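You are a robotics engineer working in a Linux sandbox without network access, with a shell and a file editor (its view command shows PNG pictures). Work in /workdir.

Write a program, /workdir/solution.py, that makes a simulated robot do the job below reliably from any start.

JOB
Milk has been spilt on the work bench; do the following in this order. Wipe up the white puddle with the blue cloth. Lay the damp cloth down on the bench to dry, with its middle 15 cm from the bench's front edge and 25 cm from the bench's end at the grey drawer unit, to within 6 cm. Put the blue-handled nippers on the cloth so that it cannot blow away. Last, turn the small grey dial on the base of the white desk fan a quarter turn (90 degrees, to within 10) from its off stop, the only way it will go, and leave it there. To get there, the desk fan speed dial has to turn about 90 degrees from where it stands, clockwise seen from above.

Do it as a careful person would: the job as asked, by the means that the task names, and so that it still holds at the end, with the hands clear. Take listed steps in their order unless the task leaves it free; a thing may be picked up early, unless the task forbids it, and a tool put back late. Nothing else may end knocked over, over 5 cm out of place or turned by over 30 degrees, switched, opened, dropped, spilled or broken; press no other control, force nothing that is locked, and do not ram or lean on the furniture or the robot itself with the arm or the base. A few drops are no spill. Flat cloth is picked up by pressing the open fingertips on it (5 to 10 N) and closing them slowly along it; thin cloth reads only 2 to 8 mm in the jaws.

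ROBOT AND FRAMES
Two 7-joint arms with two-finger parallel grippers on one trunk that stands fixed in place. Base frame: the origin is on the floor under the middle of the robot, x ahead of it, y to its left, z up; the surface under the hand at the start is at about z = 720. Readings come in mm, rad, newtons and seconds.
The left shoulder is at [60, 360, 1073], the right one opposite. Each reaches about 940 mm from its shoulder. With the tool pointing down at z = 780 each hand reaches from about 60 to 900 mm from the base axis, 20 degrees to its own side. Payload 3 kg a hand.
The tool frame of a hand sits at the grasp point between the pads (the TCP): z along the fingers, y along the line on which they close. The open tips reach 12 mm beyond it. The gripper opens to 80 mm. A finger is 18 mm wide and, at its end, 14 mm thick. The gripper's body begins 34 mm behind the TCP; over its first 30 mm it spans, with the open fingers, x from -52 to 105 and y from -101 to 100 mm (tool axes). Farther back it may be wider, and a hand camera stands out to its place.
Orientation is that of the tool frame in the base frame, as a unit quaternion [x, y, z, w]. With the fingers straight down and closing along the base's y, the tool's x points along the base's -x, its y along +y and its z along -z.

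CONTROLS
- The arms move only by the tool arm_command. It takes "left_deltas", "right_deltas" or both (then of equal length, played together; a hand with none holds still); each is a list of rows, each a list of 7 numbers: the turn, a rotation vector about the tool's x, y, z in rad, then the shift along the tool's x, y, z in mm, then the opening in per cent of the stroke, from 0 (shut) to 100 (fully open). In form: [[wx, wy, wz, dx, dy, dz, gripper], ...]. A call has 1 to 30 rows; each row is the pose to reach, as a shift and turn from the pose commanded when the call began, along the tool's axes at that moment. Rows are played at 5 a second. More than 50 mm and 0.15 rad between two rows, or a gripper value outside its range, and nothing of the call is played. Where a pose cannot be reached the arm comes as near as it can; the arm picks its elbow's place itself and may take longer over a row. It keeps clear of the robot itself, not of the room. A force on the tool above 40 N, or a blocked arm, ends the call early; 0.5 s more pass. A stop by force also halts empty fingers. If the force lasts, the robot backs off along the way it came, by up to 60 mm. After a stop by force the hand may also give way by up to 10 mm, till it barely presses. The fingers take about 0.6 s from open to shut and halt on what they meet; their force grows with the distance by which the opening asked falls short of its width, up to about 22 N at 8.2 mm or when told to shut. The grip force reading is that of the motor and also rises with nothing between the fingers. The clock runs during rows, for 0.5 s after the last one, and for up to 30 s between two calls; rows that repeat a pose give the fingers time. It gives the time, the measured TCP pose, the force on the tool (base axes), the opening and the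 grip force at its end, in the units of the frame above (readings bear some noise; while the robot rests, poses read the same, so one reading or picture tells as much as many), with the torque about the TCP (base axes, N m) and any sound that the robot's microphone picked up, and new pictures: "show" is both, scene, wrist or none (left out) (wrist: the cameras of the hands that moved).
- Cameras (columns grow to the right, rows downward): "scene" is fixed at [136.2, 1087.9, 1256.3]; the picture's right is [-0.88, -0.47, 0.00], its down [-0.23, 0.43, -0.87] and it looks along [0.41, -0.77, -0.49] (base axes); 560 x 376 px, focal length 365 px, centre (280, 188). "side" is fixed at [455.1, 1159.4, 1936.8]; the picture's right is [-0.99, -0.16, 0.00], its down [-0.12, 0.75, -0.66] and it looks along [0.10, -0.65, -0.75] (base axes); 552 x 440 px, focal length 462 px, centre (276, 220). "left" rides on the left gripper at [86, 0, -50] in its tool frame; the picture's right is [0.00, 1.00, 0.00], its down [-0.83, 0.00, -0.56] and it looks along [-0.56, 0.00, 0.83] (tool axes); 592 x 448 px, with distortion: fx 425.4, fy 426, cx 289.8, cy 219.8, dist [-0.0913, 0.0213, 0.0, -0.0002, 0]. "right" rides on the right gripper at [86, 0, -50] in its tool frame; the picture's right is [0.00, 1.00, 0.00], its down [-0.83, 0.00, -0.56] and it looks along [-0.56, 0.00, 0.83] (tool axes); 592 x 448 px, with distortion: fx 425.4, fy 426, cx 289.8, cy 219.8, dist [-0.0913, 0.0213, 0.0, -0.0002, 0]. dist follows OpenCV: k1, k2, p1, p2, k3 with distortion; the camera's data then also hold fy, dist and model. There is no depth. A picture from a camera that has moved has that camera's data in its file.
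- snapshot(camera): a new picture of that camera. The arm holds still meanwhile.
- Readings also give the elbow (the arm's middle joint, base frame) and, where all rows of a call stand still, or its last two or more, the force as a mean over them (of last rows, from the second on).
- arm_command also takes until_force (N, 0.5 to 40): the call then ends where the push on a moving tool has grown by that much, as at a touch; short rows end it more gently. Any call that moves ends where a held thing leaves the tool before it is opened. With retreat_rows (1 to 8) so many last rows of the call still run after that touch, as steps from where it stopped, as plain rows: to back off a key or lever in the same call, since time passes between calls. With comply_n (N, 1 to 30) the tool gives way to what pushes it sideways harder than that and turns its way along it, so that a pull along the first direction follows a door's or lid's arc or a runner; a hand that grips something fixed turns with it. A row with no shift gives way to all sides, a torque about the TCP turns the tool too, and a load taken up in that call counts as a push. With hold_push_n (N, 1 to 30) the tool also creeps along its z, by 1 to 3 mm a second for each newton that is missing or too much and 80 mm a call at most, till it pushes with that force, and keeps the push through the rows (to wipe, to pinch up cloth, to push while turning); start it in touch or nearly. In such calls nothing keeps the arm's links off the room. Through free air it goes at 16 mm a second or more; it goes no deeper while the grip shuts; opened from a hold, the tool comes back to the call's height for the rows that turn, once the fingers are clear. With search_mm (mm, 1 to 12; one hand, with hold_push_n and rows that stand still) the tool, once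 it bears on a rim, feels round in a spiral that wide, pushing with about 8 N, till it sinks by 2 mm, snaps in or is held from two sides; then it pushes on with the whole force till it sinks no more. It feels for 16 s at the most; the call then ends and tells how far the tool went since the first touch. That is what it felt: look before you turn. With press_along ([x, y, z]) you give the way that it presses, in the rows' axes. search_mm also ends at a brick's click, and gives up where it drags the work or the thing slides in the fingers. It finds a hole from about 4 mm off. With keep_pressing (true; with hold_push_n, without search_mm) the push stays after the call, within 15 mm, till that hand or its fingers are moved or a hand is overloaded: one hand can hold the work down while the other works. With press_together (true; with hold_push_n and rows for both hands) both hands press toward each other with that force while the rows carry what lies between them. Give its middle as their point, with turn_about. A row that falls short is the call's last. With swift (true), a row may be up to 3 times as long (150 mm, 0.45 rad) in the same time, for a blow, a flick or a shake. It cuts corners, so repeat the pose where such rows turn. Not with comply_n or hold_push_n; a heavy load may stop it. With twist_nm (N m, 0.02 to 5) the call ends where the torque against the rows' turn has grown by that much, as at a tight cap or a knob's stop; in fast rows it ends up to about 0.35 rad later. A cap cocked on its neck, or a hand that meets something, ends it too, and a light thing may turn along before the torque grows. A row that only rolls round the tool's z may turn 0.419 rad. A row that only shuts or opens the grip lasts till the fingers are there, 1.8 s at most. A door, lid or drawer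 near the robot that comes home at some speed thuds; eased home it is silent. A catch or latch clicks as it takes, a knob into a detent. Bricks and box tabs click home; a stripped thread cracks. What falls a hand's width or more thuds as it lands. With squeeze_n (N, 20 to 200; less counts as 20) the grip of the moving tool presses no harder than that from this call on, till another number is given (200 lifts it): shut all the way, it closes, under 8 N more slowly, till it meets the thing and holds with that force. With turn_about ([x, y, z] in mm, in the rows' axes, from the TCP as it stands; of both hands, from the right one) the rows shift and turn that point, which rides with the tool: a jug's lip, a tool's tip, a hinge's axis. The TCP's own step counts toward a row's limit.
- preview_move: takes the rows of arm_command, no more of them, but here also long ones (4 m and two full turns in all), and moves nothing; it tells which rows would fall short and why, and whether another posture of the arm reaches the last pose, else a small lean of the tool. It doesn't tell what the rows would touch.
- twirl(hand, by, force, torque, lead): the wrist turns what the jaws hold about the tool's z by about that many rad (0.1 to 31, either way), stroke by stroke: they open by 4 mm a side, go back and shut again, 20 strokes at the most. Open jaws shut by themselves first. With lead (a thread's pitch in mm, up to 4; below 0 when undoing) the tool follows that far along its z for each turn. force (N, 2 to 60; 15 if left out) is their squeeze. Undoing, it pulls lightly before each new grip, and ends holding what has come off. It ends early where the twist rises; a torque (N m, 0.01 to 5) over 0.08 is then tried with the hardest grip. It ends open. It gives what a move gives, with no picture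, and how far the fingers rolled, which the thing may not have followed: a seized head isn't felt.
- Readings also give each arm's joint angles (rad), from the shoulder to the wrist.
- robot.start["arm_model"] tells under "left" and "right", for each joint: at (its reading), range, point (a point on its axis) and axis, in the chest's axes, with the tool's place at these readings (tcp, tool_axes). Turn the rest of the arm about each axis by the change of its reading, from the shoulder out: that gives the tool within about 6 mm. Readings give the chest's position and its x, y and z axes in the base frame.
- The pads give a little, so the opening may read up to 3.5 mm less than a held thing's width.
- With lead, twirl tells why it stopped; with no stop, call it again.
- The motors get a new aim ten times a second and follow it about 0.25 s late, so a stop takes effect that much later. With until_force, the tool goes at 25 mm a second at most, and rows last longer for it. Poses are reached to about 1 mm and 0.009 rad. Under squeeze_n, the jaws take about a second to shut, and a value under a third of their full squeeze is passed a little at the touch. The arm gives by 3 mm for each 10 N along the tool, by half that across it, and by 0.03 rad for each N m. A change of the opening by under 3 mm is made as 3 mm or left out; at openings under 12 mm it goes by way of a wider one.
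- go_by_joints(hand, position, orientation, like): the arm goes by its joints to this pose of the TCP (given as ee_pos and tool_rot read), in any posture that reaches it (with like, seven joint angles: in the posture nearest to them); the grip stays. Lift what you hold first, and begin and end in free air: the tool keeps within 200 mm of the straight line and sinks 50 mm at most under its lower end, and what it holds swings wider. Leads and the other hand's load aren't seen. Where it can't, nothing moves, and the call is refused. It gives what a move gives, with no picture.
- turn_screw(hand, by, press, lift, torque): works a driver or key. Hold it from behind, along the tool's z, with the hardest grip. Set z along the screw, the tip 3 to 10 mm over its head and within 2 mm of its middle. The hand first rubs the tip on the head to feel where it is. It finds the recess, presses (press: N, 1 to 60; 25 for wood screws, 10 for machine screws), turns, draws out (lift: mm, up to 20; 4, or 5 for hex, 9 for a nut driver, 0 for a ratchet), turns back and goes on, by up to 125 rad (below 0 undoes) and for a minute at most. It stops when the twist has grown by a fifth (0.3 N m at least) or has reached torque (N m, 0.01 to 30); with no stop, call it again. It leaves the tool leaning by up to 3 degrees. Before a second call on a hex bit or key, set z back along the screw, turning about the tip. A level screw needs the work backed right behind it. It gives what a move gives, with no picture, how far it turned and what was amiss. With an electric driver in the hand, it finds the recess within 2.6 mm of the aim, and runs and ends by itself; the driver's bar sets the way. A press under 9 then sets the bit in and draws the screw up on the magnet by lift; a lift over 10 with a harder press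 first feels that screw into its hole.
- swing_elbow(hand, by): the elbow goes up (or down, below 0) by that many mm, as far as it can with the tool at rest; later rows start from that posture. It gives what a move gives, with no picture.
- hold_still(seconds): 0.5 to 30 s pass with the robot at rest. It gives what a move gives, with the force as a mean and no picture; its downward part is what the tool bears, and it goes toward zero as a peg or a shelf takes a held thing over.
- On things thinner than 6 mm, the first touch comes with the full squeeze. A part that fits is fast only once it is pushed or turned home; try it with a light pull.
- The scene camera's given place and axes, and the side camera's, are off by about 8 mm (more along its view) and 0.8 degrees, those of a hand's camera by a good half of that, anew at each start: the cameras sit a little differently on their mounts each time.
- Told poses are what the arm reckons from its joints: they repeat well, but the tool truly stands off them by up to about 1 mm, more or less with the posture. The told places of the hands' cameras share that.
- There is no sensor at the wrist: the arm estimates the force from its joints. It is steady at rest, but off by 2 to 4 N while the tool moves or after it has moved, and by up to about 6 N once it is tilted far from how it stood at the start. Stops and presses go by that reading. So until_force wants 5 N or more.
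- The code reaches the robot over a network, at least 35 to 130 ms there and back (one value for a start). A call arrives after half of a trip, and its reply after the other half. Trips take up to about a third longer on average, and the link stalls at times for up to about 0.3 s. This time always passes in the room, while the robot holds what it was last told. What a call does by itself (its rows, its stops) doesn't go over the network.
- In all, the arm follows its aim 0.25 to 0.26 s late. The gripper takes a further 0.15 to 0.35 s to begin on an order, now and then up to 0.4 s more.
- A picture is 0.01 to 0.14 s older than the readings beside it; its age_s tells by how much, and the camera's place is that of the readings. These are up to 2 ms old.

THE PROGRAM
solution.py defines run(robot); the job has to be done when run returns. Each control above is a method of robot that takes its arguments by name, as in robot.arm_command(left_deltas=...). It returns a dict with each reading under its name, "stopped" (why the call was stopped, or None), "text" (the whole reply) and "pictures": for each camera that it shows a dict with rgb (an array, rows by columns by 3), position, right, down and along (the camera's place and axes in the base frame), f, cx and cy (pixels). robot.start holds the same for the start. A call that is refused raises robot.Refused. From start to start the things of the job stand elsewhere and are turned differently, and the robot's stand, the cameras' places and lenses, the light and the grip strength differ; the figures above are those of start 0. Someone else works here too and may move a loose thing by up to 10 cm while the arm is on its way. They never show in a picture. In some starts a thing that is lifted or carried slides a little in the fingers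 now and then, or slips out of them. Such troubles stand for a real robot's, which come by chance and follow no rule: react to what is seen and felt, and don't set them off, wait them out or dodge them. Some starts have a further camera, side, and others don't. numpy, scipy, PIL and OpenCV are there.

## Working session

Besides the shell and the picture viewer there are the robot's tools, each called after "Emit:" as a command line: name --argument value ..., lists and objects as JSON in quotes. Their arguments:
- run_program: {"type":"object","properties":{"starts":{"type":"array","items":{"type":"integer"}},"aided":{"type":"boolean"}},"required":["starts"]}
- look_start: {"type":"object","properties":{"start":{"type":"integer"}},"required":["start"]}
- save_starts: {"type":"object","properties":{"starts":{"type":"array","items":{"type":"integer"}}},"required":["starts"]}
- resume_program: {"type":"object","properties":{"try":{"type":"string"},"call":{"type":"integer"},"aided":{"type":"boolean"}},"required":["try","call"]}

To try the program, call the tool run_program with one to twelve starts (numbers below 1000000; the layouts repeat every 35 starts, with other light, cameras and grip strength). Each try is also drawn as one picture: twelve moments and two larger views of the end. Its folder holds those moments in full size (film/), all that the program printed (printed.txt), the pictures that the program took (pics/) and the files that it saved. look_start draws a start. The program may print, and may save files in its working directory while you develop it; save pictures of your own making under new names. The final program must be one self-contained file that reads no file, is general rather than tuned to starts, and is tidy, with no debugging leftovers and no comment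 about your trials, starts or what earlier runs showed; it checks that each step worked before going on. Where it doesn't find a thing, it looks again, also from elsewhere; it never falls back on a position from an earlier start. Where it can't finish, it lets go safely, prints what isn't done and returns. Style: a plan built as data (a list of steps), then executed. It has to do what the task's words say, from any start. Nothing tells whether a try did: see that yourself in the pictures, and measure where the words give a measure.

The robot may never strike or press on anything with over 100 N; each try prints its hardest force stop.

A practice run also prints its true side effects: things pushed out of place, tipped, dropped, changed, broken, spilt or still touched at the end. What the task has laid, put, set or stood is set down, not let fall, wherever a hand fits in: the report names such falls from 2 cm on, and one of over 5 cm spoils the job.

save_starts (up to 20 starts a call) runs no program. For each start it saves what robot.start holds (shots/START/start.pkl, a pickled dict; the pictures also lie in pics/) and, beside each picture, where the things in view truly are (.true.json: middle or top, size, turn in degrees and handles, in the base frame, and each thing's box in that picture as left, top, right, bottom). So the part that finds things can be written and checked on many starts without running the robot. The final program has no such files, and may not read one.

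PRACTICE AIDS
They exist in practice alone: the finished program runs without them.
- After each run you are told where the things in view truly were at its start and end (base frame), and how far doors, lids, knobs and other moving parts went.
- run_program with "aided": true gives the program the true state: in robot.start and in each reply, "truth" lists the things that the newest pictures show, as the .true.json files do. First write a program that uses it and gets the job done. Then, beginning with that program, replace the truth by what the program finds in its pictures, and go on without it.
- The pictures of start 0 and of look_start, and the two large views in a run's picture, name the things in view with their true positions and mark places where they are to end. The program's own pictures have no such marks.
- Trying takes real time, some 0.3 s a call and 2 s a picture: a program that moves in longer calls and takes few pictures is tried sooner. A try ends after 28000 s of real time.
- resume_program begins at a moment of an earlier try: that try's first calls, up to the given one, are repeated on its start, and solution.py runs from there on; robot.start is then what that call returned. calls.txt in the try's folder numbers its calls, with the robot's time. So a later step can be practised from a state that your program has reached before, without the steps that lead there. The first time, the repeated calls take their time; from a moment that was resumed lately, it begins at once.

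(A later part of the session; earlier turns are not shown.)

```bash
cd /workdir; mkdir -p dev view; cat > dev/table.py <<'E'
import pickle, json, numpy as np
for s in range(40):
    d=pickle.load(open(f'shots/{s}/start.pkl','rb'))
    T=json.load(open(f'shots/{s}/pics/000_scene.true.json'))['things']
    g=lambda n:[t for t in T if t['name']==n]
    c=g('microfibre cloth')[0]; b=g('bare front of the bench')[0]; n=g('blue end nippers')[0]; di=g('desk fan speed dial')[0]
    cs=np.array(c['own_corners']); yaw=np.degrees(np.arctan2(*(cs[1]-cs[0])[[1,0]]))
    print(s,'cloth',c['centre'],'%.0f'%yaw,'| bench',b['top'],b['yaw'],b['size'],'| nip',n['centre'],n['yaw'],'| dial',di['centre'],di['now'],'| L',d['left_ee_pos'],'R',d['right_ee_pos'],list(d['pictures']), d['pictures']['scene']['position'], d['chest position'])
E
python3 dev/table.py
cat > dev/mont.py <<'E'
import sys, cv2, numpy as np
def mont(files,out,cols,scale=1.0,labels=None):
    ims=[cv2.imread(f) if isinstance(f,str) else f for f in files]
    h=max(i.shape[0] for i in ims); w=max(i.shape[1] for i in ims)
    rows=(len(ims)+cols-1)//cols
    M=np.zeros((rows*h,cols*w,3),np.uint8)
    for k,i in enumerate(ims):
        i=i.copy()
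        lab=labels[k] if labels else (files[k][-28:] if isinstance(files[k],str) else str(k))
        cv2.putText(i,lab,(4,16),0,0.5,(0,255,255),1,cv2.LINE_AA)
        M[(k//cols)*h:(k//cols)*h+i.shape[0],(k%cols)*w:(k%cols)*w+i.shape[1]]=i
    if scale!=1: M=cv2.resize(M,None,fx=scale,fy=scale,interpolation=cv2.INTER_AREA if scale<1 else cv2.INTER_CUBIC)
    cv2.imwrite(out,M)
if __name__=='__main__':
    mont(sys.argv[4:],sys.argv[1],int(sys.argv[2]),float(sys.argv[3]))
E
python3 dev/mont.py view/a.png 3 1 shots/{0,1,2,3,4,5,6,7,8}/pics/000_scene.png
```

```text
0 cloth [553.0, 248.0, 723.0] -91 | bench [375.0, 130.0, 720.0] -90.0 [1100.0, 240.0] | nip [492.0, -310.0, 725.0] 165.0 | dial [835.0, -300.0, 767.0] 0.0 | L [630.5, 145.6, 1094.2] R [529.4, -306.5, 1018.7] ['scene', 'right', 'left', 'side'] [ 136.2 1087.9 1256.3] [0.0, 0.0, 1073.0]
1 cloth [553.0, 248.0, 723.0] -91 | bench [375.0, 130.0, 720.0] -90.0 [1100.0, 240.0] | nip [565.0, -101.0, 725.0] 91.0 | dial [835.0, -300.0, 767.0] 0.0 | L [563.1, 217.0, 1085.4] R [509.3, -223.6, 1036.4] ['scene', 'right', 'left', 'side'] [ 807.4 -841.  1342.5] [-0.0, 0.0, 1072.9]
2 cloth [503.0, 198.0, 723.0] -91 | bench [325.0, 80.0, 720.0] -90.0 [1100.0, 240.0] | nip [480.0, -263.0, 725.0] -86.0 | dial [785.0, -350.0, 767.0] 0.0 | L [555.3, 97.6, 1016.3] R [539.2, -386.8, 1032.4] ['scene', 'right', 'left', 'side'] [ 238.8 -971.8 1089.4] [0.0, -0.1, 1072.9]
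3 cloth [552.0, 248.0, 723.0] -91 | bench [375.0, 130.0, 720.0] -90.0 [1100.0, 240.0] | nip [413.0, -256.0, 725.0] -165.0 | dial [835.0, -300.0, 767.0] 0.0 | L [599.7, 144.4, 1088.4] R [543.2, -359.2, 1099.8] ['scene', 'right', 'left', 'side'] [ 148.5 1070.1 1326. ] [0.1, -0.1, 1073.2]
4 cloth [552.0, 298.0, 723.0] -91 | bench [375.0, 180.0, 720.0] -90.0 [1100.0, 240.0] | nip [556.0, -74.0, 725.0] 17.0 | dial [835.0, -250.0, 767.0] 0.0 | L [581.3, 207.2, 1078.3] R [484.3, -273.1, 1101.7] ['scene', 'right', 'left', 'side'] [   5.6 1113.6 1122.3] [0.1, -0.0, 1073.1]
5 cloth [552.0, 248.0, 723.0] -91 | bench [375.0, 130.0, 720.0] -90.0 [1100.0, 240.0] | nip [490.0, -274.0, 725.0] -130.0 | dial [835.0, -300.0, 767.0] 0.0 | L [536.3, 190.3, 1057.4] R [498.3, -363.3, 1091.3] ['scene', 'right', 'left', 'side'] [  71.9 1022.9 1350.8] [-0.1, -0.0, 1073.0]
6 cloth [503.0, 248.0, 723.0] -91 | bench [325.0, 130.0, 720.0] -90.0 [1100.0, 240.0] | nip [356.0, -253.0, 725.0] 135.0 | dial [785.0, -300.0, 767.0] 0.0 | L [597.5, 172.7, 1041.7] R [581.9, -307.5, 1035.2] ['scene', 'right', 'left', 'side'] [ 844.  1065.6 1371.9] [0.0, -0.1, 1073.1]
7 cloth [553.0, 298.0, 723.0] -91 | bench [375.0, 180.0, 720.0] -90.0 [1100.0, 240.0] | nip [538.0, -4.0, 726.0] -99.0 | dial [835.0, -250.0, 767.0] 0.0 | L [609.2, 233.7, 1095.3] R [505.3, -208.3, 1109.7] ['scene', 'right', 'left', 'side'] [ 189.1 -815.5 1213.3] [-0.2, 0.0, 1072.6]
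8 cloth [502.0, 198.0, 723.0] -91 | bench [325.0, 80.0, 720.0] -90.0 [1100.0, 240.0] | nip [346.0, -178.0, 725.0] 15.0 | dial [785.0, -350.0, 767.0] 0.0 | L [332.4, 49.2, 1124.5] R [451.0, -331.5, 1039.4] ['scene', 'right', 'left', 'side'] [ 730.2 1379.2 1512.4] [0.1, 0.1, 1073.2]
9 cloth [503.0, 298.0, 723.0] -91 | bench [325.0, 180.0, 720.0] -90.0 [1100.0, 240.0] | nip [627.0, -274.0, 725.0] -86.0 | dial [785.0, -250.0, 767.0] 0.0 | L [564.7, 135.4, 1035.1] R [641.7, -271.0, 1083.8] ['scene', 'right', 'left', 'side'] [ 113.  1164.6 1217.7] [-0.2, 0.0, 1073.0]
10 cloth [503.0, 398.0, 723.0] -91 | bench [325.0, 280.0, 720.0] -90.0 [1100.0, 240.0] | nip [638.0, -149.0, 725.0] 93.0 | dial [785.0, -150.0, 767.0] 0.0 | L [477.9, 223.1, 1110.4] R [546.0, -195.1, 1061.7] ['scene', 'right', 'left', 'side'] [ 399.6 -774.8 1203.1] [-0.1, 0.1, 1073.1]
11 cloth [552.0, 198.0, 723.0] -91 | bench [375.0, 80.0, 720.0] -90.0 [1100.0, 240.0] | nip [435.0, -195.0, 725.0] -177.0 | dial [835.0, -350.0, 767.0] 0.0 | L [519.7, 155.9, 1055.6] R [433.3, -346.0, 1099.0] ['scene', 'right', 'left', 'side'] [ 286.9 -949.6 1196.2] [-0.0, -0.2, 1072.9]
12 cloth [503.0, 248.0, 723.0] -91 | bench [325.0, 130.0, 720.0] -90.0 [1100.0, 240.0] | nip [639.0, -288.0, 725.0] -22.0 | dial [785.0, -300.0, 767.0] 0.0 | L [519.8, 172.9, 1084.3] R [450.7, -307.9, 1122.0] ['scene', 'right', 'left', 'side'] [ 404.8 -935.1 1162.2] [0.2, -0.1, 1073.1]
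13 cloth [552.0, 198.0, 723.0] -91 | bench [375.0, 80.0, 720.0] -90.0 [1100.0, 240.0] | nip [480.0, -400.0, 725.0] 87.0 | dial [835.0, -350.0, 767.0] 0.0 | L [334.6, 30.4, 1114.0] R [516.6, -440.8, 1099.4] ['scene', 'right', 'left', 'side'] [ 866.7 1444.5 1249.3] [-0.1, 0.1, 1072.8]
14 cloth [502.0, 198.0, 723.0] -91 | bench [325.0, 80.0, 720.0] -90.0 [1100.0, 240.0] | nip [669.0, -345.0, 725.0] 147.0 | dial [785.0, -350.0, 767.0] 0.0 | L [408.3, 42.4, 1056.1] R [423.2, -365.5, 1115.1] ['scene', 'right', 'left', 'side'] [ 248.5 -915.7 1307.5] [-0.1, 0.0, 1073.2]
15 cloth [503.0, 248.0, 723.0] -91 | bench [325.0, 130.0, 720.0] -90.0 [1100.0, 240.0] | nip [667.0, -306.0, 725.0] 69.0 | dial [785.0, -300.0, 767.0] 0.0 | L [501.1, 141.4, 1078.9] R [507.6, -273.6, 1086.5] ['scene', 'right', 'left', 'side'] [ 121.6 -878.5 1134.5] [0.1, -0.0, 1073.1]
16 cloth [503.0, 198.0, 723.0] -91 | bench [325.0, 80.0, 720.0] -90.0 [1100.0, 240.0] | nip [444.0, -462.0, 725.0] -87.0 | dial [785.0, -350.0, 767.0] 0.0 | L [627.5, 106.0, 1040.4] R [438.6, -324.4, 1099.6] ['scene', 'right', 'left', 'side'] [ 678.5 1835.3 1422.2] [0.1, 0.1, 1072.9]
17 cloth [503.0, 198.0, 723.0] -91 | bench [325.0, 80.0, 720.0] -90.0 [1100.0, 240.0] | nip [453.0, -395.0, 725.0] 139.0 | dial [785.0, -350.0, 767.0] 0.0 | L [405.2, 64.2, 1075.2] R [531.7, -428.9, 1094.5] ['scene', 'right', 'left', 'side'] [ 802.  1373.4 1471. ] [-0.1, 0.2, 1073.2]
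18 cloth [553.0, 248.0, 723.0] -91 | bench [375.0, 130.0, 720.0] -90.0 [1100.0, 240.0] | nip [340.0, -184.0, 725.0] -119.0 | dial [835.0, -300.0, 767.0] 0.0 | L [593.7, 127.5, 1056.5] R [492.2, -314.5, 1089.5] ['scene', 'right', 'left', 'side'] [ 296.8 -892.9 1205.9] [0.1, 0.1, 1072.9]
19 cloth [503.0, 248.0, 723.0] -91 | bench [325.0, 130.0, 720.0] -90.0 [1100.0, 240.0] | nip [486.0, -263.0, 725.0] -96.0 | dial [785.0, -300.0, 767.0] 0.0 | L [562.4, 177.9, 1044.5] R [451.9, -248.7, 1049.1] ['scene', 'right', 'left', 'side'] [ 377.7 -936.  1145.8] [-0.1, 0.1, 1073.0]
20 cloth [553.0, 298.0, 723.0] -91 | bench [375.0, 180.0, 720.0] -90.0 [1100.0, 240.0] | nip [631.0, -200.0, 725.0] 168.0 | dial [835.0, -250.0, 767.0] 0.0 | L [557.9, 139.9, 1078.4] R [480.2, -271.5, 1054.9] ['scene', 'right', 'left', 'side'] [ 360.  -884.8 1099.7] [0.2, 0.2, 1073.0]
21 cloth [503.0, 248.0, 723.0] -91 | bench [325.0, 130.0, 720.0] -90.0 [1100.0, 240.0] | nip [387.0, -119.0, 725.0] -5.0 | dial [785.0, -300.0, 767.0] 0.0 | L [606.0, 146.4, 1048.1] R [506.4, -271.2, 1108.4] ['scene', 'right', 'left', 'side'] [ 797.9 1133.5 1236.5] [-0.1, -0.1, 1073.0]
22 cloth [553.0, 298.0, 723.0] -91 | bench [375.0, 180.0, 720.0] -90.0 [1100.0, 240.0] | nip [529.0, -18.0, 726.0] -99.0 | dial [835.0, -250.0, 767.0] 0.0 | L [533.3, 173.9, 1024.4] R [478.4, -239.3, 1021.5] ['scene', 'right', 'left', 'side'] [ -70.2 1068.4 1109.8] [-0.0, 0.1, 1073.1]
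23 cloth [552.0, 198.0, 723.0] -91 | bench [375.0, 80.0, 720.0] -90.0 [1100.0, 240.0] | nip [537.0, -237.0, 725.0] -36.0 | dial [835.0, -350.0, 767.0] 0.0 | L [514.8, 159.6, 1066.1] R [511.9, -334.6, 1086.7] ['scene', 'right', 'left', 'side'] [  86.6 -852.2 1275. ] [0.1, 0.0, 1073.1]
24 cloth [553.0, 248.0, 723.0] -91 | bench [375.0, 130.0, 720.0] -90.0 [1100.0, 240.0] | nip [504.0, -102.0, 725.0] -76.0 | dial [835.0, -300.0, 767.0] 0.0 | L [655.1, 202.6, 1033.9] R [593.4, -361.2, 1031.3] ['scene', 'right', 'left', 'side'] [ -32.8  951.5 1365.8] [0.0, 0.1, 1072.8]
25 cloth [502.0, 98.0, 723.0] -91 | bench [325.0, -20.0, 720.0] -90.0 [1100.0, 240.0] | nip [355.0, -392.0, 725.0] -106.0 | dial [785.0, -450.0, 767.0] 0.0 | L [556.4, 22.5, 1073.3] R [402.0, -397.8, 1092.2] ['scene', 'right', 'left', 'side'] [  32.3 -964.1 1234.2] [-0.0, 0.1, 1072.9]
26 cloth [553.0, 248.0, 723.0] -91 | bench [375.0, 130.0, 720.0] -90.0 [1100.0, 240.0] | nip [551.0, -231.0, 725.0] 21.0 | dial [835.0, -300.0, 767.0] 0.0 | L [601.5, 233.8, 1094.2] R [501.6, -298.7, 1055.3] ['scene', 'right', 'left', 'side'] [  28.2 1068.  1158.3] [0.1, -0.0, 1072.9]
27 cloth [503.0, 248.0, 723.0] -91 | bench [325.0, 130.0, 720.0] -90.0 [1100.0, 240.0] | nip [380.0, -149.0, 725.0] 48.0 | dial [785.0, -300.0, 767.0] 0.0 | L [569.8, 158.1, 1125.4] R [593.9, -282.9, 1015.9] ['scene', 'right', 'left', 'side'] [ 386.  -947.5 1084. ] [0.0, -0.1, 1073.0]
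28 cloth [552.0, 148.0, 723.0] -91 | bench [375.0, 30.0, 720.0] -90.0 [1100.0, 240.0] | nip [388.0, -375.0, 725.0] 68.0 | dial [835.0, -400.0, 767.0] 0.0 | L [483.5, 40.4, 1026.1] R [399.4, -372.4, 1016.7] ['scene', 'right', 'left', 'side'] [  26.6  979.  1108.5] [-0.1, -0.1, 1073.0]
29 cloth [503.0, 298.0, 723.0] -91 | bench [325.0, 180.0, 720.0] -90.0 [1100.0, 240.0] | nip [455.0, -37.0, 725.0] -152.0 | dial [785.0, -250.0, 767.0] 0.0 | L [594.3, 221.9, 1111.7] R [641.8, -225.3, 1106.6] ['scene', 'right', 'left', 'side'] [ 417.3 -863.6 1246.7] [0.1, 0.2, 1073.0]
30 cloth [553.0, 198.0, 723.0] -91 | bench [375.0, 80.0, 720.0] -90.0 [1100.0, 240.0] | nip [518.0, -127.0, 726.0] -175.0 | dial [835.0, -350.0, 767.0] 0.0 | L [541.7, 158.7, 1071.6] R [467.1, -310.7, 1041.2] ['scene', 'right', 'left', 'side'] [ 747.  1131.9 1148. ] [-0.1, 0.1, 1072.8]
31 cloth [553.0, 248.0, 723.0] -91 | bench [375.0, 130.0, 720.0] -90.0 [1100.0, 240.0] | nip [698.0, -369.0, 725.0] 25.0 | dial [835.0, -300.0, 767.0] 0.0 | L [517.4, 93.6, 1108.1] R [565.2, -391.4, 1044.9] ['scene', 'right', 'left', 'side'] [  91.1 -805.2 1273.1] [0.1, 0.1, 1073.2]
32 cloth [553.0, 248.0, 723.0] -91 | bench [375.0, 130.0, 720.0] -90.0 [1100.0, 240.0] | nip [720.0, -356.0, 725.0] -60.0 | dial [835.0, -300.0, 767.0] 0.0 | L [537.0, 171.1, 1123.6] R [583.3, -357.2, 1030.8] ['scene', 'right', 'left', 'side'] [  23.2 -819.8 1088.4] [-0.1, 0.0, 1073.1]
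33 cloth [553.0, 148.0, 723.0] -91 | bench [375.0, 30.0, 720.0] -90.0 [1100.0, 240.0] | nip [728.0, -381.0, 725.0] -72.0 | dial [835.0, -400.0, 767.0] 0.0 | L [408.6, 44.1, 1102.8] R [409.7, -316.5, 1065.1] ['scene', 'right', 'left', 'side'] [ 101.4 1008.2 1140.1] [-0.2, -0.0, 1073.0]
34 cloth [553.0, 248.0, 723.0] -91 | bench [375.0, 130.0, 720.0] -90.0 [1100.0, 240.0] | nip [474.0, -328.0, 725.0] 79.0 | dial [835.0, -300.0, 767.0] 0.0 | L [509.4, 139.1, 1092.3] R [533.7, -273.6, 1098.0] ['scene', 'right', 'left', 'side'] [  99.8 1097.3 1183.5] [0.2, 0.2, 1073.0]
35 cloth [553.0, 248.0, 723.0] -91 | bench [375.0, 130.0, 720.0] -90.0 [1100.0, 240.0] | nip [492.0, -310.0, 725.0] 165.0 | dial [835.0, -300.0, 767.0] 0.0 | L [557.9, 183.0, 1080.5] R [472.8, -318.1, 1076.9] ['scene', 'right', 'left', 'side'] [ 158.3 1069.5 1336.5] [0.1, 0.2, 1073.1]
36 cloth [552.0, 248.0, 723.0] -91 | bench [375.0, 130.0, 720.0] -90.0 [1100.0, 240.0] | nip [565.0, -101.0, 725.0] 91.0 | dial [835.0, -300.0, 767.0] 0.0 | L [550.6, 227.0, 1111.4] R [602.5, -288.9, 1015.3] ['scene', 'right', 'left', 'side'] [  39.2 -754.6 1330.2] [-0.1, -0.0, 1073.1]
37 cloth [503.0, 198.0, 723.0] -91 | bench [325.0, 80.0, 720.0] -90.0 [1100.0, 240.0] | nip [480.0, -263.0, 725.0] -86.0 | dial [785.0, -350.0, 767.0] 0.0 | L [510.6, 124.7, 1036.0] R [534.4, -436.6, 1033.6] ['scene', 'right', 'left', 'side'] [ 769.  1117.9 1131.4] [-0.1, 0.2, 1072.9]
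38 cloth [553.0, 248.0, 723.0] -91 | bench [375.0, 130.0, 720.0] -90.0 [1100.0, 240.0] | nip [413.0, -256.0, 725.0] -165.0 | dial [835.0, -300.0, 767.0] 0.0 | L [493.1, 167.1, 1109.8] R [543.0, -336.9, 1023.2] ['scene', 'right', 'left', 'side'] [ 791.5 1168.3 1165.5] [-0.1, 0.0, 1073.1]
39 cloth [553.0, 298.0, 723.0] -91 | bench [375.0, 180.0, 720.0] -90.0 [1100.0, 240.0] | nip [556.0, -75.0, 725.0] 17.0 | dial [835.0, -250.0, 767.0] 0.0 | L [532.7, 260.1, 1024.5] R [525.1, -197.2, 1110.3] ['scene', 'right', 'left', 'side'] [ 278.2 -846.7 1197.8] [-0.1, 0.0, 1073.1]
```

View /workdir/view/a.png

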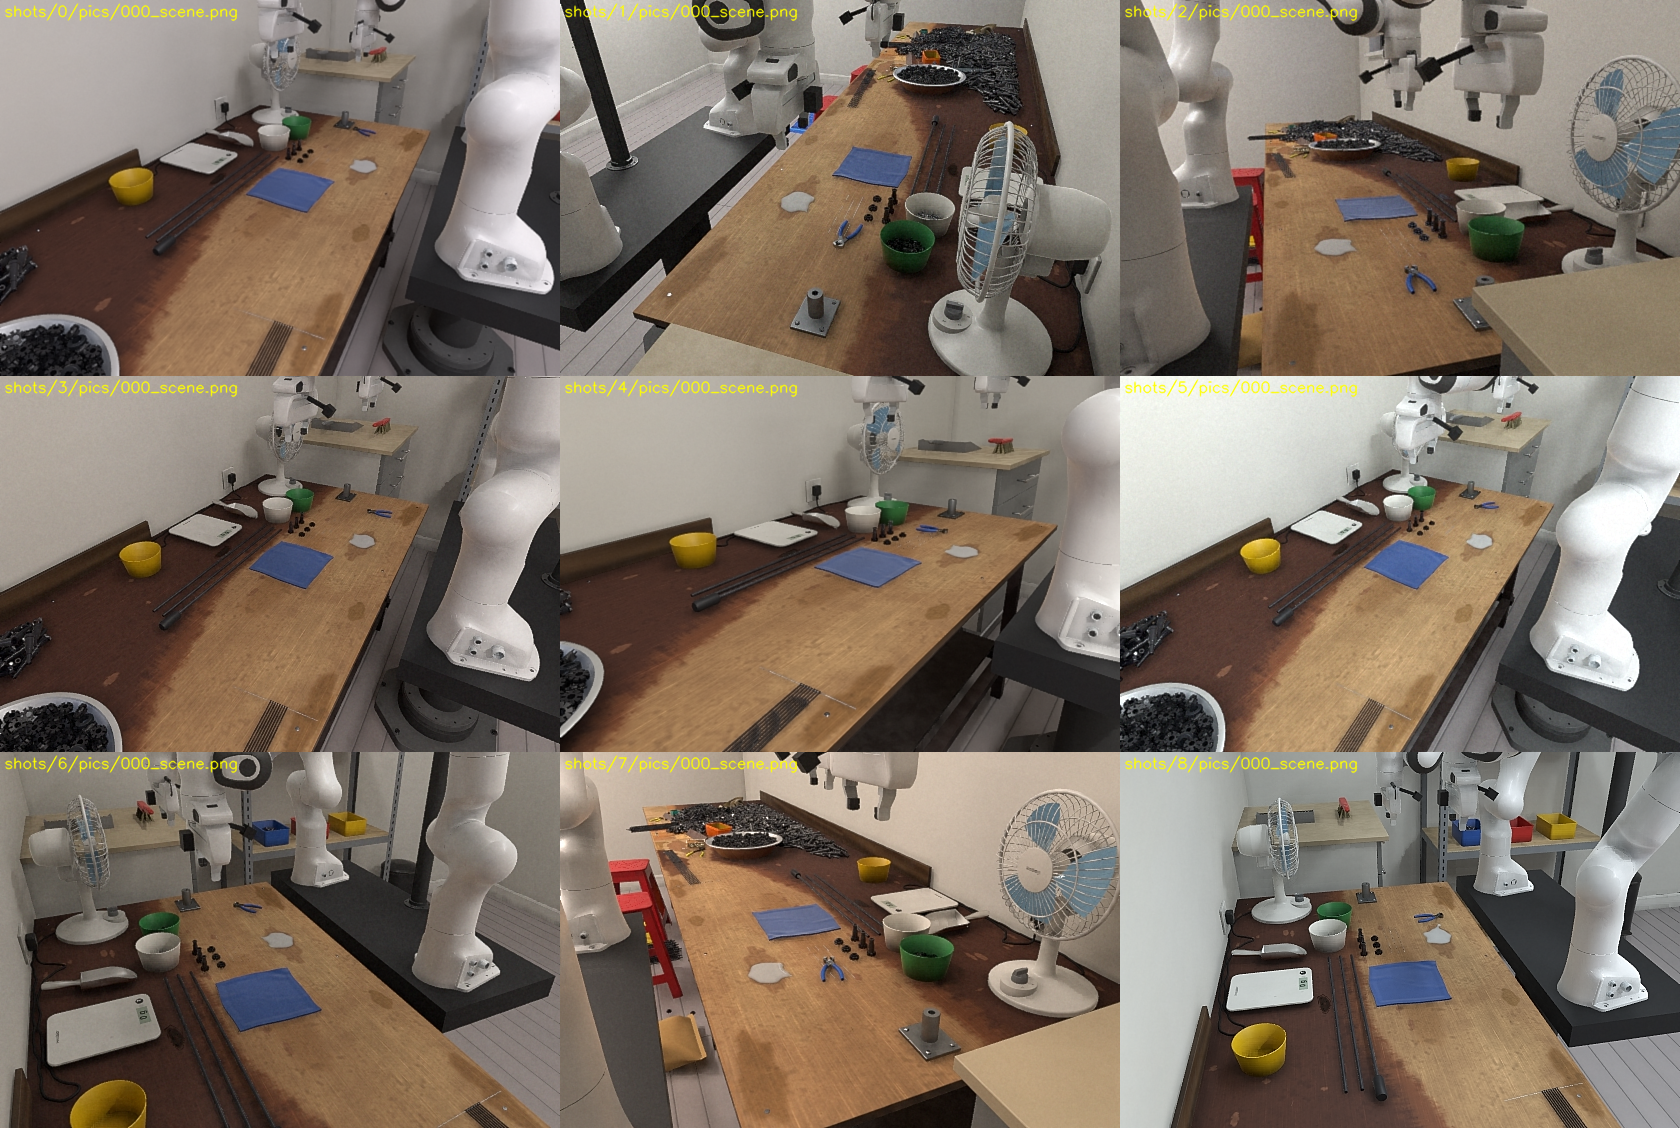

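```bash
cd /workdir; python3 dev/mont.py view/a.png 3 1 shots/{1,2,6,7,8,9,12,14,15}/pics/000_right.png;  python3 dev/mont.py view/b.png 3 1 shots/{1,2,7,10,12,14,31,32,33}/pics/000_side.png
```

```text
(no output)
```

View /workdir/view/a.png

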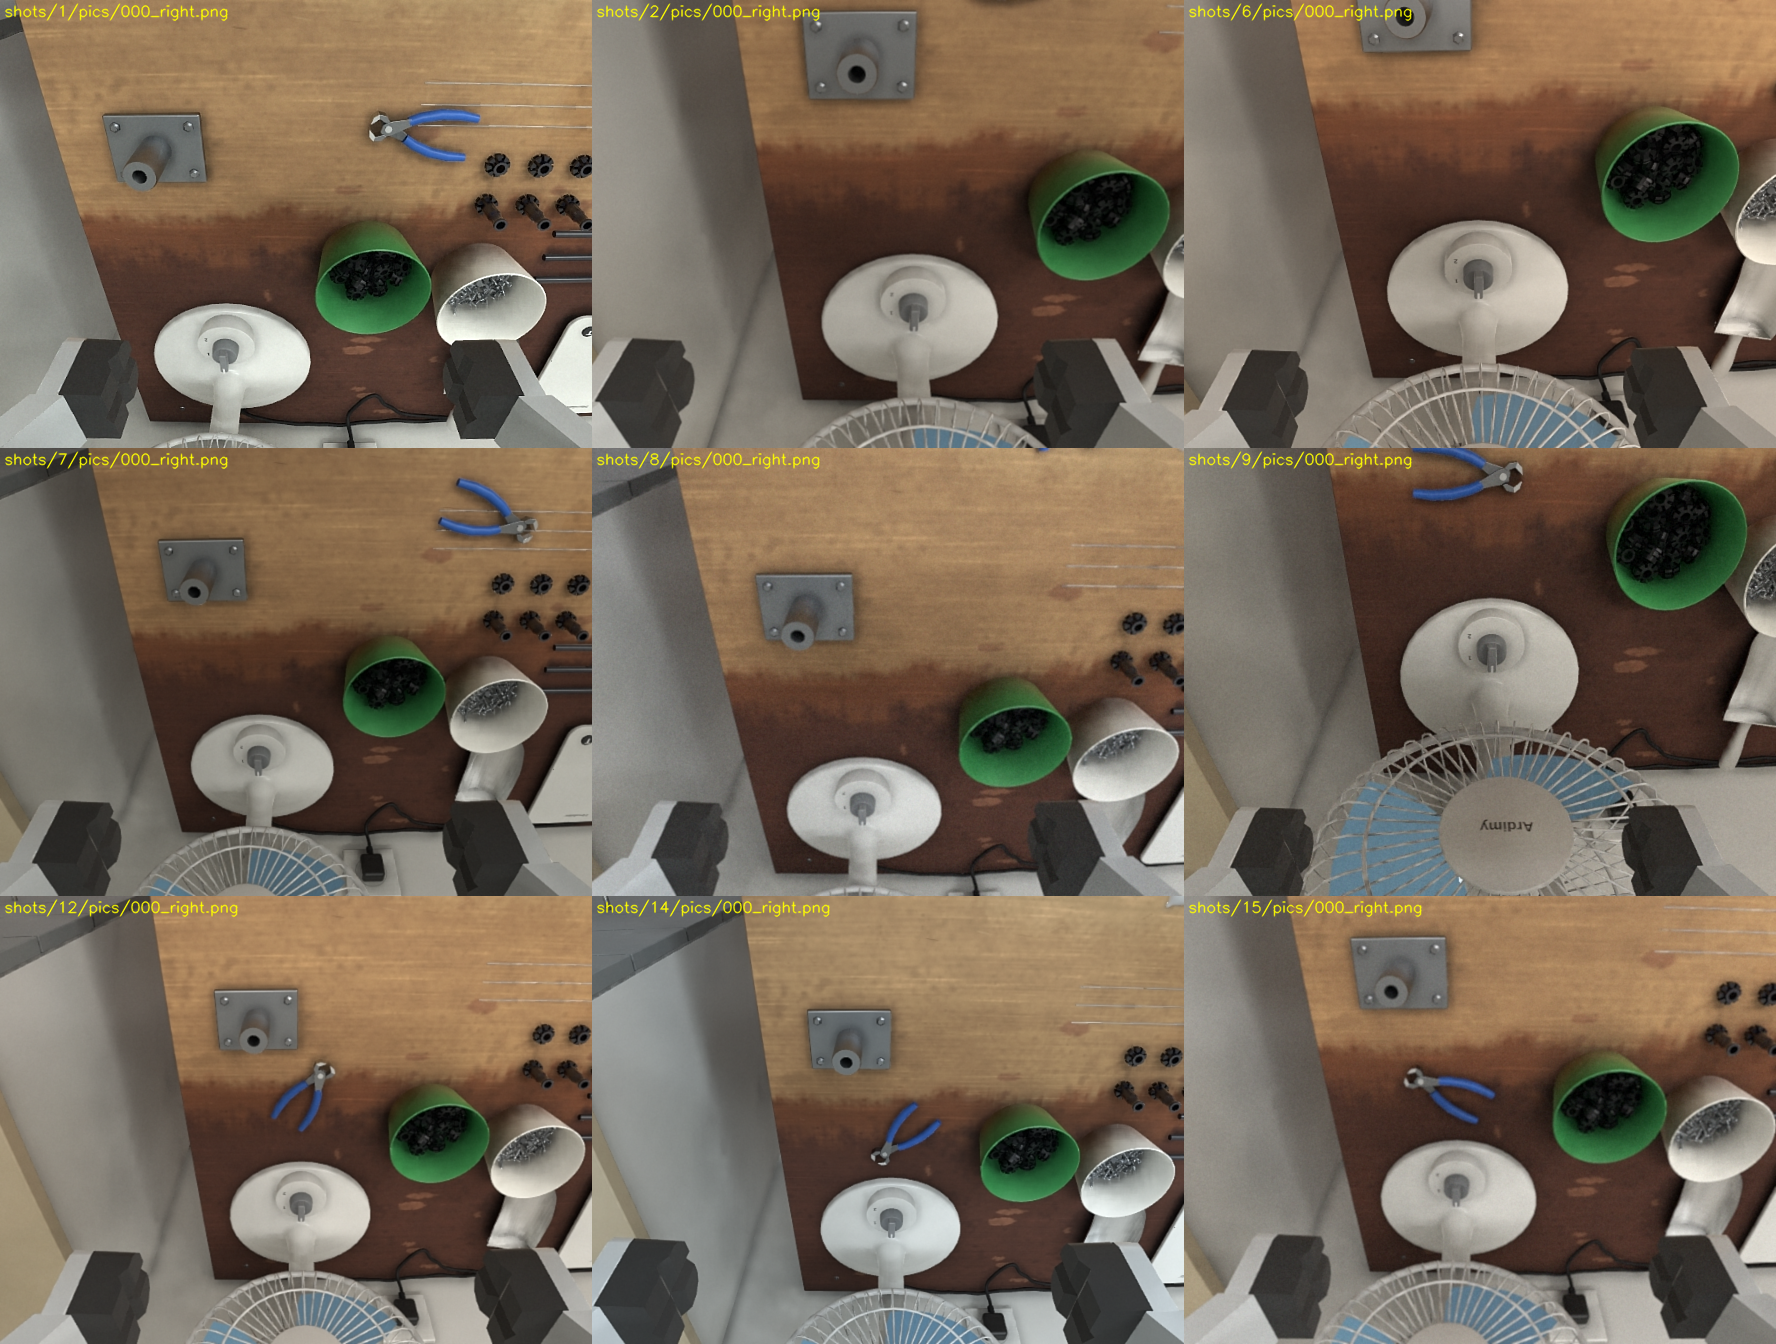

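View /workdir/view/b.png

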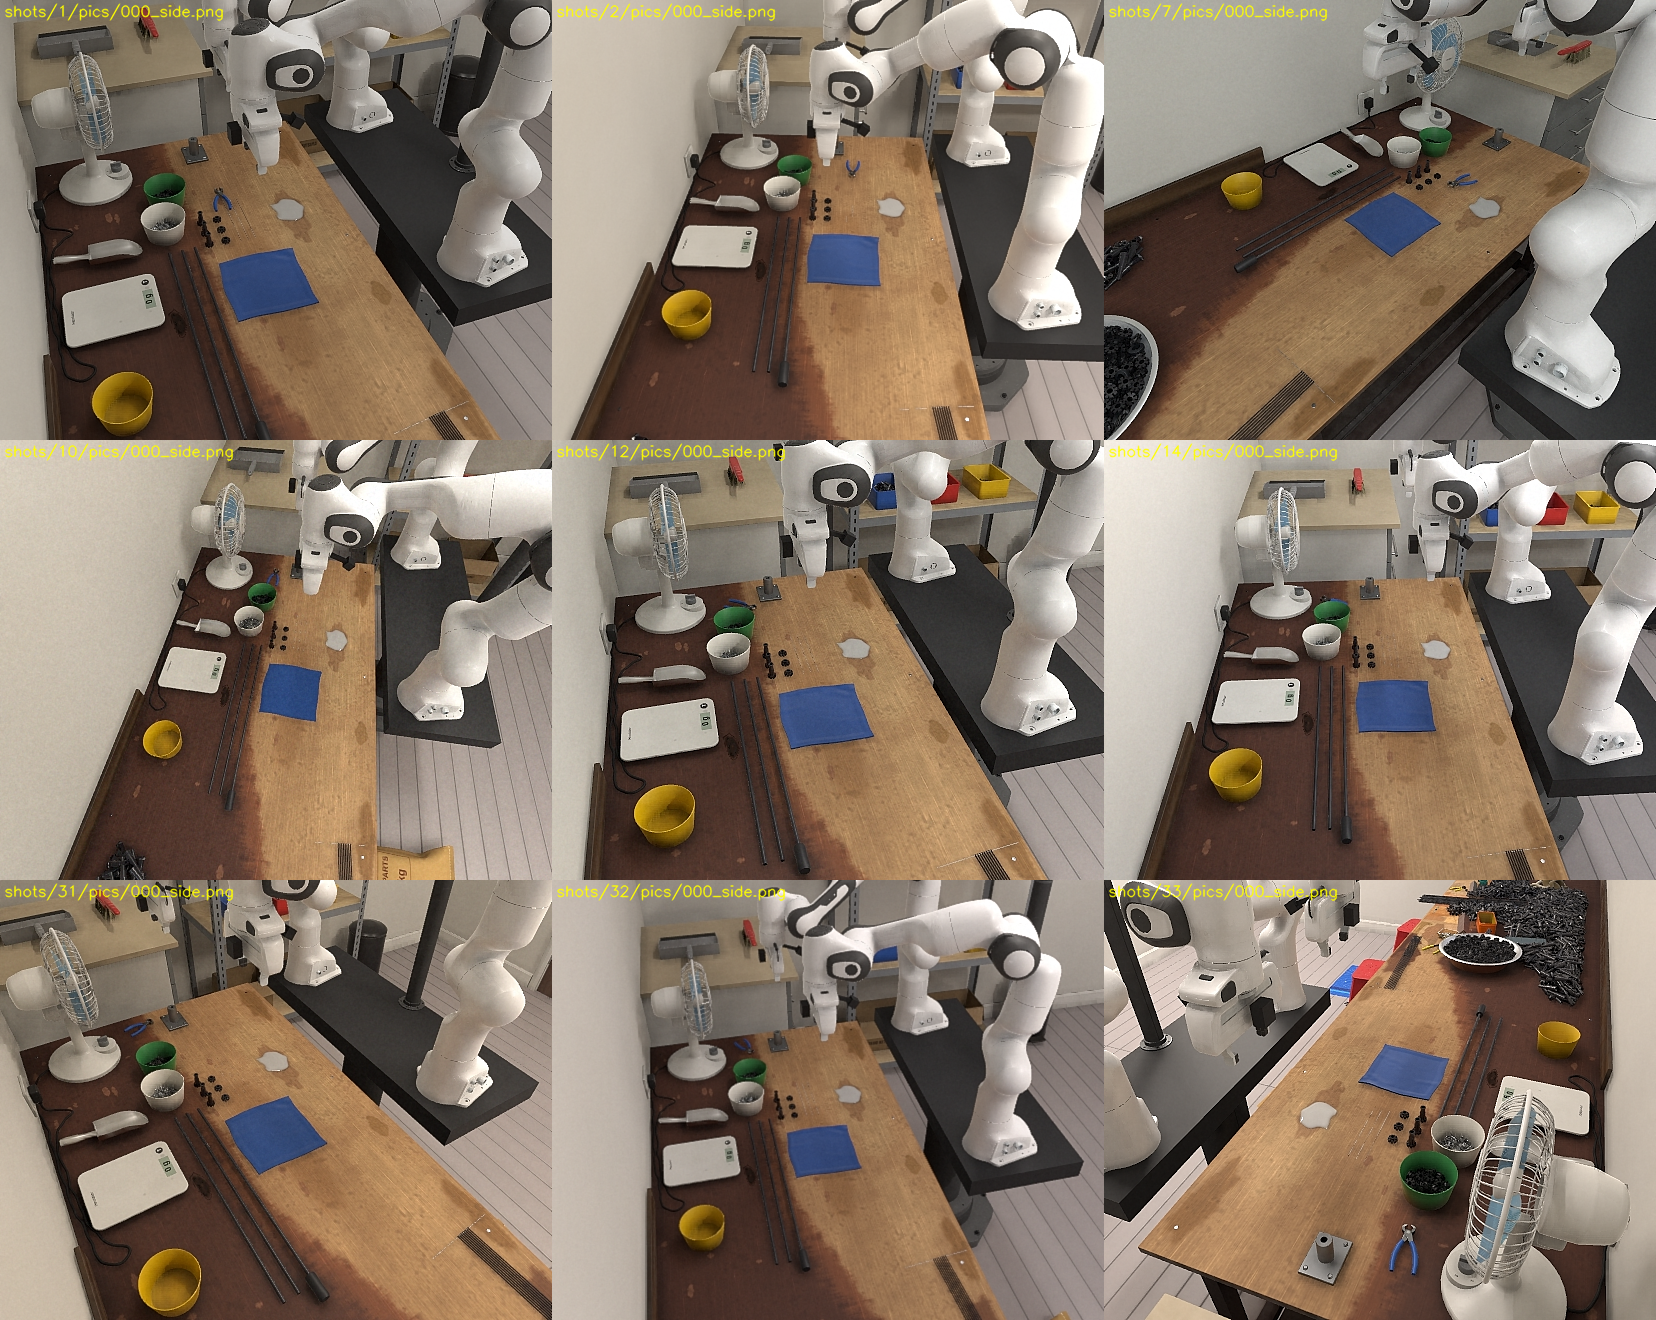

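```bash
cd /workdir; cat > dev/lib0.py <<'E'
import numpy as np, cv2, pickle, os, time
from scipy.spatial.transform import Rotation as Rot

DOWN = np.diag([-1.0, 1.0, -1.0])
def tool(yaw=0.0, lean=0.0, roll=0.0):
    """lean>0: fingers point forward (away from camera side)."""
    return Rot.from_euler('z', yaw, degrees=True).as_matrix() @ Rot.from_euler('y', -lean, degrees=True).as_matrix() @ DOWN @ Rot.from_euler('z', roll, degrees=True).as_matrix()
CAM = np.array([86.0, 0, -50])

class Bot:
    def __init__(s, robot):
        s.r = robot; s.last = robot.start; s.grip = {'left': 100.0, 'right': 100.0}; s.n = 0
        s.state = dict(robot.start)
    def upd(s, rep, verbose=True):
        s.last = rep; s.state.update(rep)
        return rep
    def pos(s, h): return np.array(s.state[h + '_ee_pos'], float)
    def rot(s, h): return Rot.from_quat(s.state[h + '_tool_rot']).as_matrix()
    def rows(s, h, way, grip=None, step=40.0, turn=0.12):
        p0, R0 = s.pos(h), s.rot(h); p, R = p0, R0; out = []
        g = s.grip[h] if grip is None else grip
        for q, Q in way:
            q = p if q is None else np.array(q, float); Q = R if Q is None else Q
            rv = Rot.from_matrix(R.T @ Q).as_rotvec()
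            n = max(1, int(np.ceil(max(np.linalg.norm(q - p) / step, np.linalg.norm(rv) / turn))))
            for k in range(1, n + 1):
                Rk = R @ Rot.from_rotvec(rv * k / n).as_matrix(); pk = p + (q - p) * k / n
                out.append([*Rot.from_matrix(R0.T @ Rk).as_rotvec(), *(R0.T @ (pk - p0)), g])
            p, R = q, Q
        return [[float(v) for v in r] for r in out]
    def move(s, h, q=None, Q=None, grip=None, step=40.0, turn=0.12, **kw):
        if grip is not None: s.grip[h] = grip
        q = s.pos(h) if q is None else np.array(q, float); Q = s.rot(h) if Q is None else Q
        for _ in range(10):
            rows = s.rows(h, [(q, Q)], None, step, turn)
            rep = s.upd(s.r.arm_command(**{h + '_deltas': rows[:30]}, **kw))
            if len(rows) <= 30 or rep['stopped']: break
        s.say(h, rep, q)
        return rep
    def cmd(s, h, rows, **kw):
        s.grip[h] = rows[-1][6]
        rep = s.upd(s.r.arm_command(**{h + '_deltas': [[float(v) for v in r] for r in rows]}, **kw)); s.say(h, rep); return rep
    def say(s, h, rep, q=None):
        print('t=%.1f' % rep['time'], h, 'aim', None if q is None else np.round(q, 1), 'at', rep[h + '_ee_pos'], 'F', rep[h + '_force'], 'T', rep[h + '_torque'], 'gap', rep[h + '_finger_gap'], 'gf', rep[h + '_grasp_force'], 'stop', rep['stopped'])
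    def snap(s, cam, name=None):
        rep = s.r.snapshot(camera=cam); p = rep['pictures'][cam]; s.n += 1
        p = dict(p); p['truth'] = rep.get('truth')
        p['state'] = {k: v for k, v in s.state.items() if k not in ('pictures', 'truth', 'text', 'arm_model')}
        pickle.dump(p, open('%s.pkl' % (name or '%02d_%s' % (s.n, cam)), 'wb'))
        return p
    def view(s, h, cam_pos, yaw=0.0, pitch=0.0, name=None):
        """pitch: how far forward of straight down the camera looks."""
        R = tool(yaw, pitch - 34.0)
        s.move(h, np.array(cam_pos, float) - R @ CAM, R)
        return s.snap(h, name)
def truth(rep, name):
    return [t for t in rep['truth'] if t['name'] == name][0]
E
cat > dev/e1.py <<'E'
def run(robot):
    print(os.getcwd(), os.listdir('.'), os.path.exists('/workdir/dev'))
    b = Bot(robot)
    t0=time.time()
    b.view('left', [450, 230, 1200], name='L1')
    print(b.last['text']); print(list(b.last))
    b.view('right', [400, -280, 1200], name='R1')
    b.view('right', [400, -100, 1100], name='R2')
    b.view('right', [600, -300, 1150], pitch=10, name='R3')
    b.view('right', [620, -300, 950], pitch=45, name='D1')
    b.view('right', [700, -300, 880], pitch=50, name='D2')
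    b.view('right', [700, -300, 830], pitch=60, name='D3')
    b.view('right', [700, -380, 860], yaw=35, pitch=55, name='D4')
    b.view('right', [700, -220, 880], yaw=-35, pitch=55, name='D5')
    b.snap('scene'); b.snap('side')
    b.view('right', [550, -300, 950], pitch=75, name='F1')
    b.view('right', [600, -100, 980], yaw=-40, pitch=75, name='F2')
    print(time.time()-t0)
E
cat dev/lib0.py dev/e1.py > solution.py
```

```text
(no output)
```

Emit:
run_program --starts '[1]' --aided true

```text
start 1: the program ran to its end; ended at 20 s after 24 calls; force stops 0; side effects: none; picture: runs/003_start1/film.png
truly, at the start (base frame, mm): microfibre cloth middle [553.0, 248.0, 723.0], its own corners [[453.0, 351.0, 725.0], [448.0, 154.0, 723.0], [646.0, 148.0, 723.0], [652.0, 345.0, 724.0]], 100% lying open; bare front of the bench top [375.0, 130.0, 720.0], turned -90.0 degrees; blue end nippers middle [565.0, -101.0, 725.0], turned 91.0 degrees; desk fan speed dial middle [835.0, -300.0, 767.0], turned to 0.0 degrees (shut 0.0, open 120.0); spare end of the long tie wire middle [527.0, -96.0, 720.0], turned to 0.0 degrees (shut -130.0, open 130.0); handle of the blue end nippers middle [584.0, -100.0, 725.0], turned to 15.0 degrees (shut 0.0, open 15.0); spare end of the long tie wire middle [527.0, -79.0, 720.0], turned to 0.0 degrees (shut -130.0, open 130.0); spare end of the long tie wire middle [527.0, -61.0, 720.0], turned -89.0 degrees; spare end of the long tie wire middle [547.0, -61.0, 720.0], turned -89.0 degrees; desk fan vanes middle [863.0, -300.0, 985.0], turned to 0.0 degrees (shut 0.0, open 180.0); green tub middle [720.0, -140.0, 753.0], turned -90.0 degrees; single notch middle [605.0, -20.0, 726.0], turned -60.0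 degrees; single runner middle [650.0, 70.0, 742.0], turned -90.0 degrees; single runner middle [650.0, -20.0, 742.0], turned -50.0 degrees; single notch middle [605.0, 70.0, 726.0], turned -90.0 degrees; spare end of the long tie wire middle [565.0, 71.0, 720.0], turned to 0.0 degrees (shut -130.0, open 130.0)
truly, at the end (base frame, mm): microfibre cloth middle [553.0, 248.0, 723.0], its own corners [[453.0, 351.0, 725.0], [448.0, 154.0, 723.0], [646.0, 148.0, 723.0], [652.0, 345.0, 724.0]], 100% lying open; bare front of the bench top [375.0, 130.0, 720.0], turned -90.0 degrees; blue end nippers middle [565.0, -101.0, 725.0], turned 91.0 degrees; desk fan speed dial middle [835.0, -300.0, 767.0], turned to 0.0 degrees (shut 0.0, open 120.0); desk fan vanes middle [864.0, -300.0, 985.0], turned to 0.0 degrees (shut 0.0, open 180.0); green tub middle [720.0, -140.0, 753.0], turned -90.0 degrees; handle of the blue end nippers middle [584.0, -100.0, 725.0], turned to 15.0 degrees (shut 0.0, open 15.0); single runner middle [650.0, -20.0, 742.0], turned -50.0 degrees; white tub middle [750.0, -10.0, 753.0], turned -90.0 degrees; desk fan middle [906.0, -300.0, 919.0], turned -90.0 degrees; single notch middle [605.0, -20.0, 726.0], turned -60.0 degrees; single runner middle [650.0, 25.0, 742.0], turned -70.0 degrees; single notch middle [605.0, 25.0, 726.0], turned -75.0 degrees; single runner middle [650.0, 70.0, 742.0], turned -90.0 degrees; single notch middle [605.0, 70.0, 726.0], turned -90.0 degrees; parts scoop middle [930.0, 30.0, 741.0], turned -2.0 degrees
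truly, parts that move: desk fan speed dial turns from 0 (shut) to 120 (open) degrees: 0 at the start, 0 to 0 on the way, 0 at the end; spare end of the long tie wire turns from -130 (shut) to 130 (open) degrees: 0 at the start, 0 to 0 on the way, 0 at the end; handle of the blue end nippers turns from 0 (shut) to 15 (open) degrees: 15 at the start, 15 to 15 on the way, 15 at the end; spare end of the long tie wire turns from -130 (shut) to 130 (open) degrees: 0 at the start, 0 to 0 on the way, 0 at the end; desk fan vanes turns from 0 (shut) to 180 (open) degrees: 0 at the start, 0 to 0 on the way, 0 at the end; spare end of the long tie wire turns from -130 (shut) to 130 (open) degrees: 0 at the start, 0 to 0 on the way, 0 at the end; spare end of the long tie wire turns from -130 (shut) to 130 (open) degrees: -0 at the start, -0 to -0 on the way, -0 at the end; spare end of the long tie wire turns from -130 (shut) to 130 (open) degrees: 0 at the start, 0 to 0 on the way, 0 at the end
 229.7, 1110.6]
left_tool_rot: [0.0, 0.957, -0.001, -0.289]
left_force: [0.6, 1.2, -1.4]
left_torque: [0.12, 0.05, 0.07]
left_finger_gap: 80.0
left_grasp_force: 0.1
left_joint angles: [0.169, 0.056, 0.059, 1.862, 0.129, 1.794, 0.22]
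left_elbow: [158.1, 338.2, 1384.0]
right_ee_pos: [509.3, -223.7, 1036.3]
right_tool_rot: [0.0, 1.0, 0.0, 0.0]
right_force: [0.2, 0.5, 0.7]
right_torque: [-0.01, 0.12, 0.17]
right_finger_gap: 80.0
right_grasp_force: 0.0
right_joint angles: [0.176, -0.192, 0.115, 2.381, 0.026, 0.951, 0.274]
right_elbow: [78.0, -347.0, 1399.2]
left joints allow a turn about the tool's z of: [3.84, -1.745]
chest position: [0.1, -0.1, 1072.9]
chest axes: [[1.0, 0.0, -0.0001], [0.0, 1.0, 0.0001], [0.0001, -0.0001, 1.0]]
['stopped', 'text', 'time', 'left_ee_pos', 'left_tool_rot', 'left_force', 'left_torque', 'left_finger_gap', 'left_grasp_force', 'left_joint angles', 'left_elbow', 'right_ee_pos', 'right_tool_rot', 'right_force', 'right_torque', 'right_finger_gap', 'right_grasp_force', 'right_joint angles', 'right_elbow', "left joints allow a turn about the tool's z of", 'chest position', 'chest axes', 'truth', 'pictures']
t=3.2 right aim [ 443.3 -280.  1110.5] at [443.9, -279.3, 1110.8] F [0.2, -1.0, 2.6] T [0.12, 0.0, -0.04] gap 80.0 gf 0.1 stop None
t=5.0 right aim [ 443.3 -100.  1010.5] at [442.3, -100.3, 1009.7] F [0.0, -0.4, 3.5] T [-0.14, -0.05, 0.19] gap 80.0 gf 0.0 stop None
t=7.2 right aim [ 658.2 -300.  1069.3] at [657.8, -300.5, 1070.6] F [-0.3, -0.3, 2.0] T [0.04, 0.01, 0.19] gap 80.0 gf 0.0 stop None
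t=9.0 right aim [ 714.  -300.   917.3] at [715.2, -299.9, 917.4] F [-0.6, -0.8, 0.9] T [-0.07, 0.03, 0.09] gap 80.0 gf 0.0 stop None
t=10.2 right aim [ 796.5 -300.   855.6] at [794.9, -300.8, 856.5] F [-5.0, -1.0, 1.6] T [-0.08, -0.23, 0.18] gap 80.0 gf 0.0 stop None
t=11.3 right aim [ 799.2 -300.   822.8] at [798.5, -299.5, 823.1] F [-6.8, -1.1, 3.1] T [0.01, -0.42, 0.07] gap 80.0 gf 0.0 stop None
t=13.1 right aim [ 780.4 -323.7  844.1] at [782.3, -324.3, 843.0] F [-0.1, -1.2, -0.4] T [0.14, 0.09, 0.01] gap 80.0 gf 0.0 stop None
t=16.0 right aim [ 780.4 -276.3  864.1] at [780.5, -275.2, 864.3] F [0.2, -1.7, -0.1] T [0.05, 0.07, 0.07] gap 80.0 gf 0.1 stop None
t=17.9 right aim [ 647.7 -300.   968.7] at [647.6, -299.9, 968.6] F [-0.4, -0.4, 0.5] T [0.11, -0.16, 0.05] gap 80.0 gf 0.3 stop None
t=19.9 right aim [ 674.8 -162.8  998.7] at [675.8, -162.7, 998.4] F [0.6, -0.2, -0.2] T [-0.09, 0.03, 0.07] gap 80.0 gf 0.1 stop None
37.631999492645264
```

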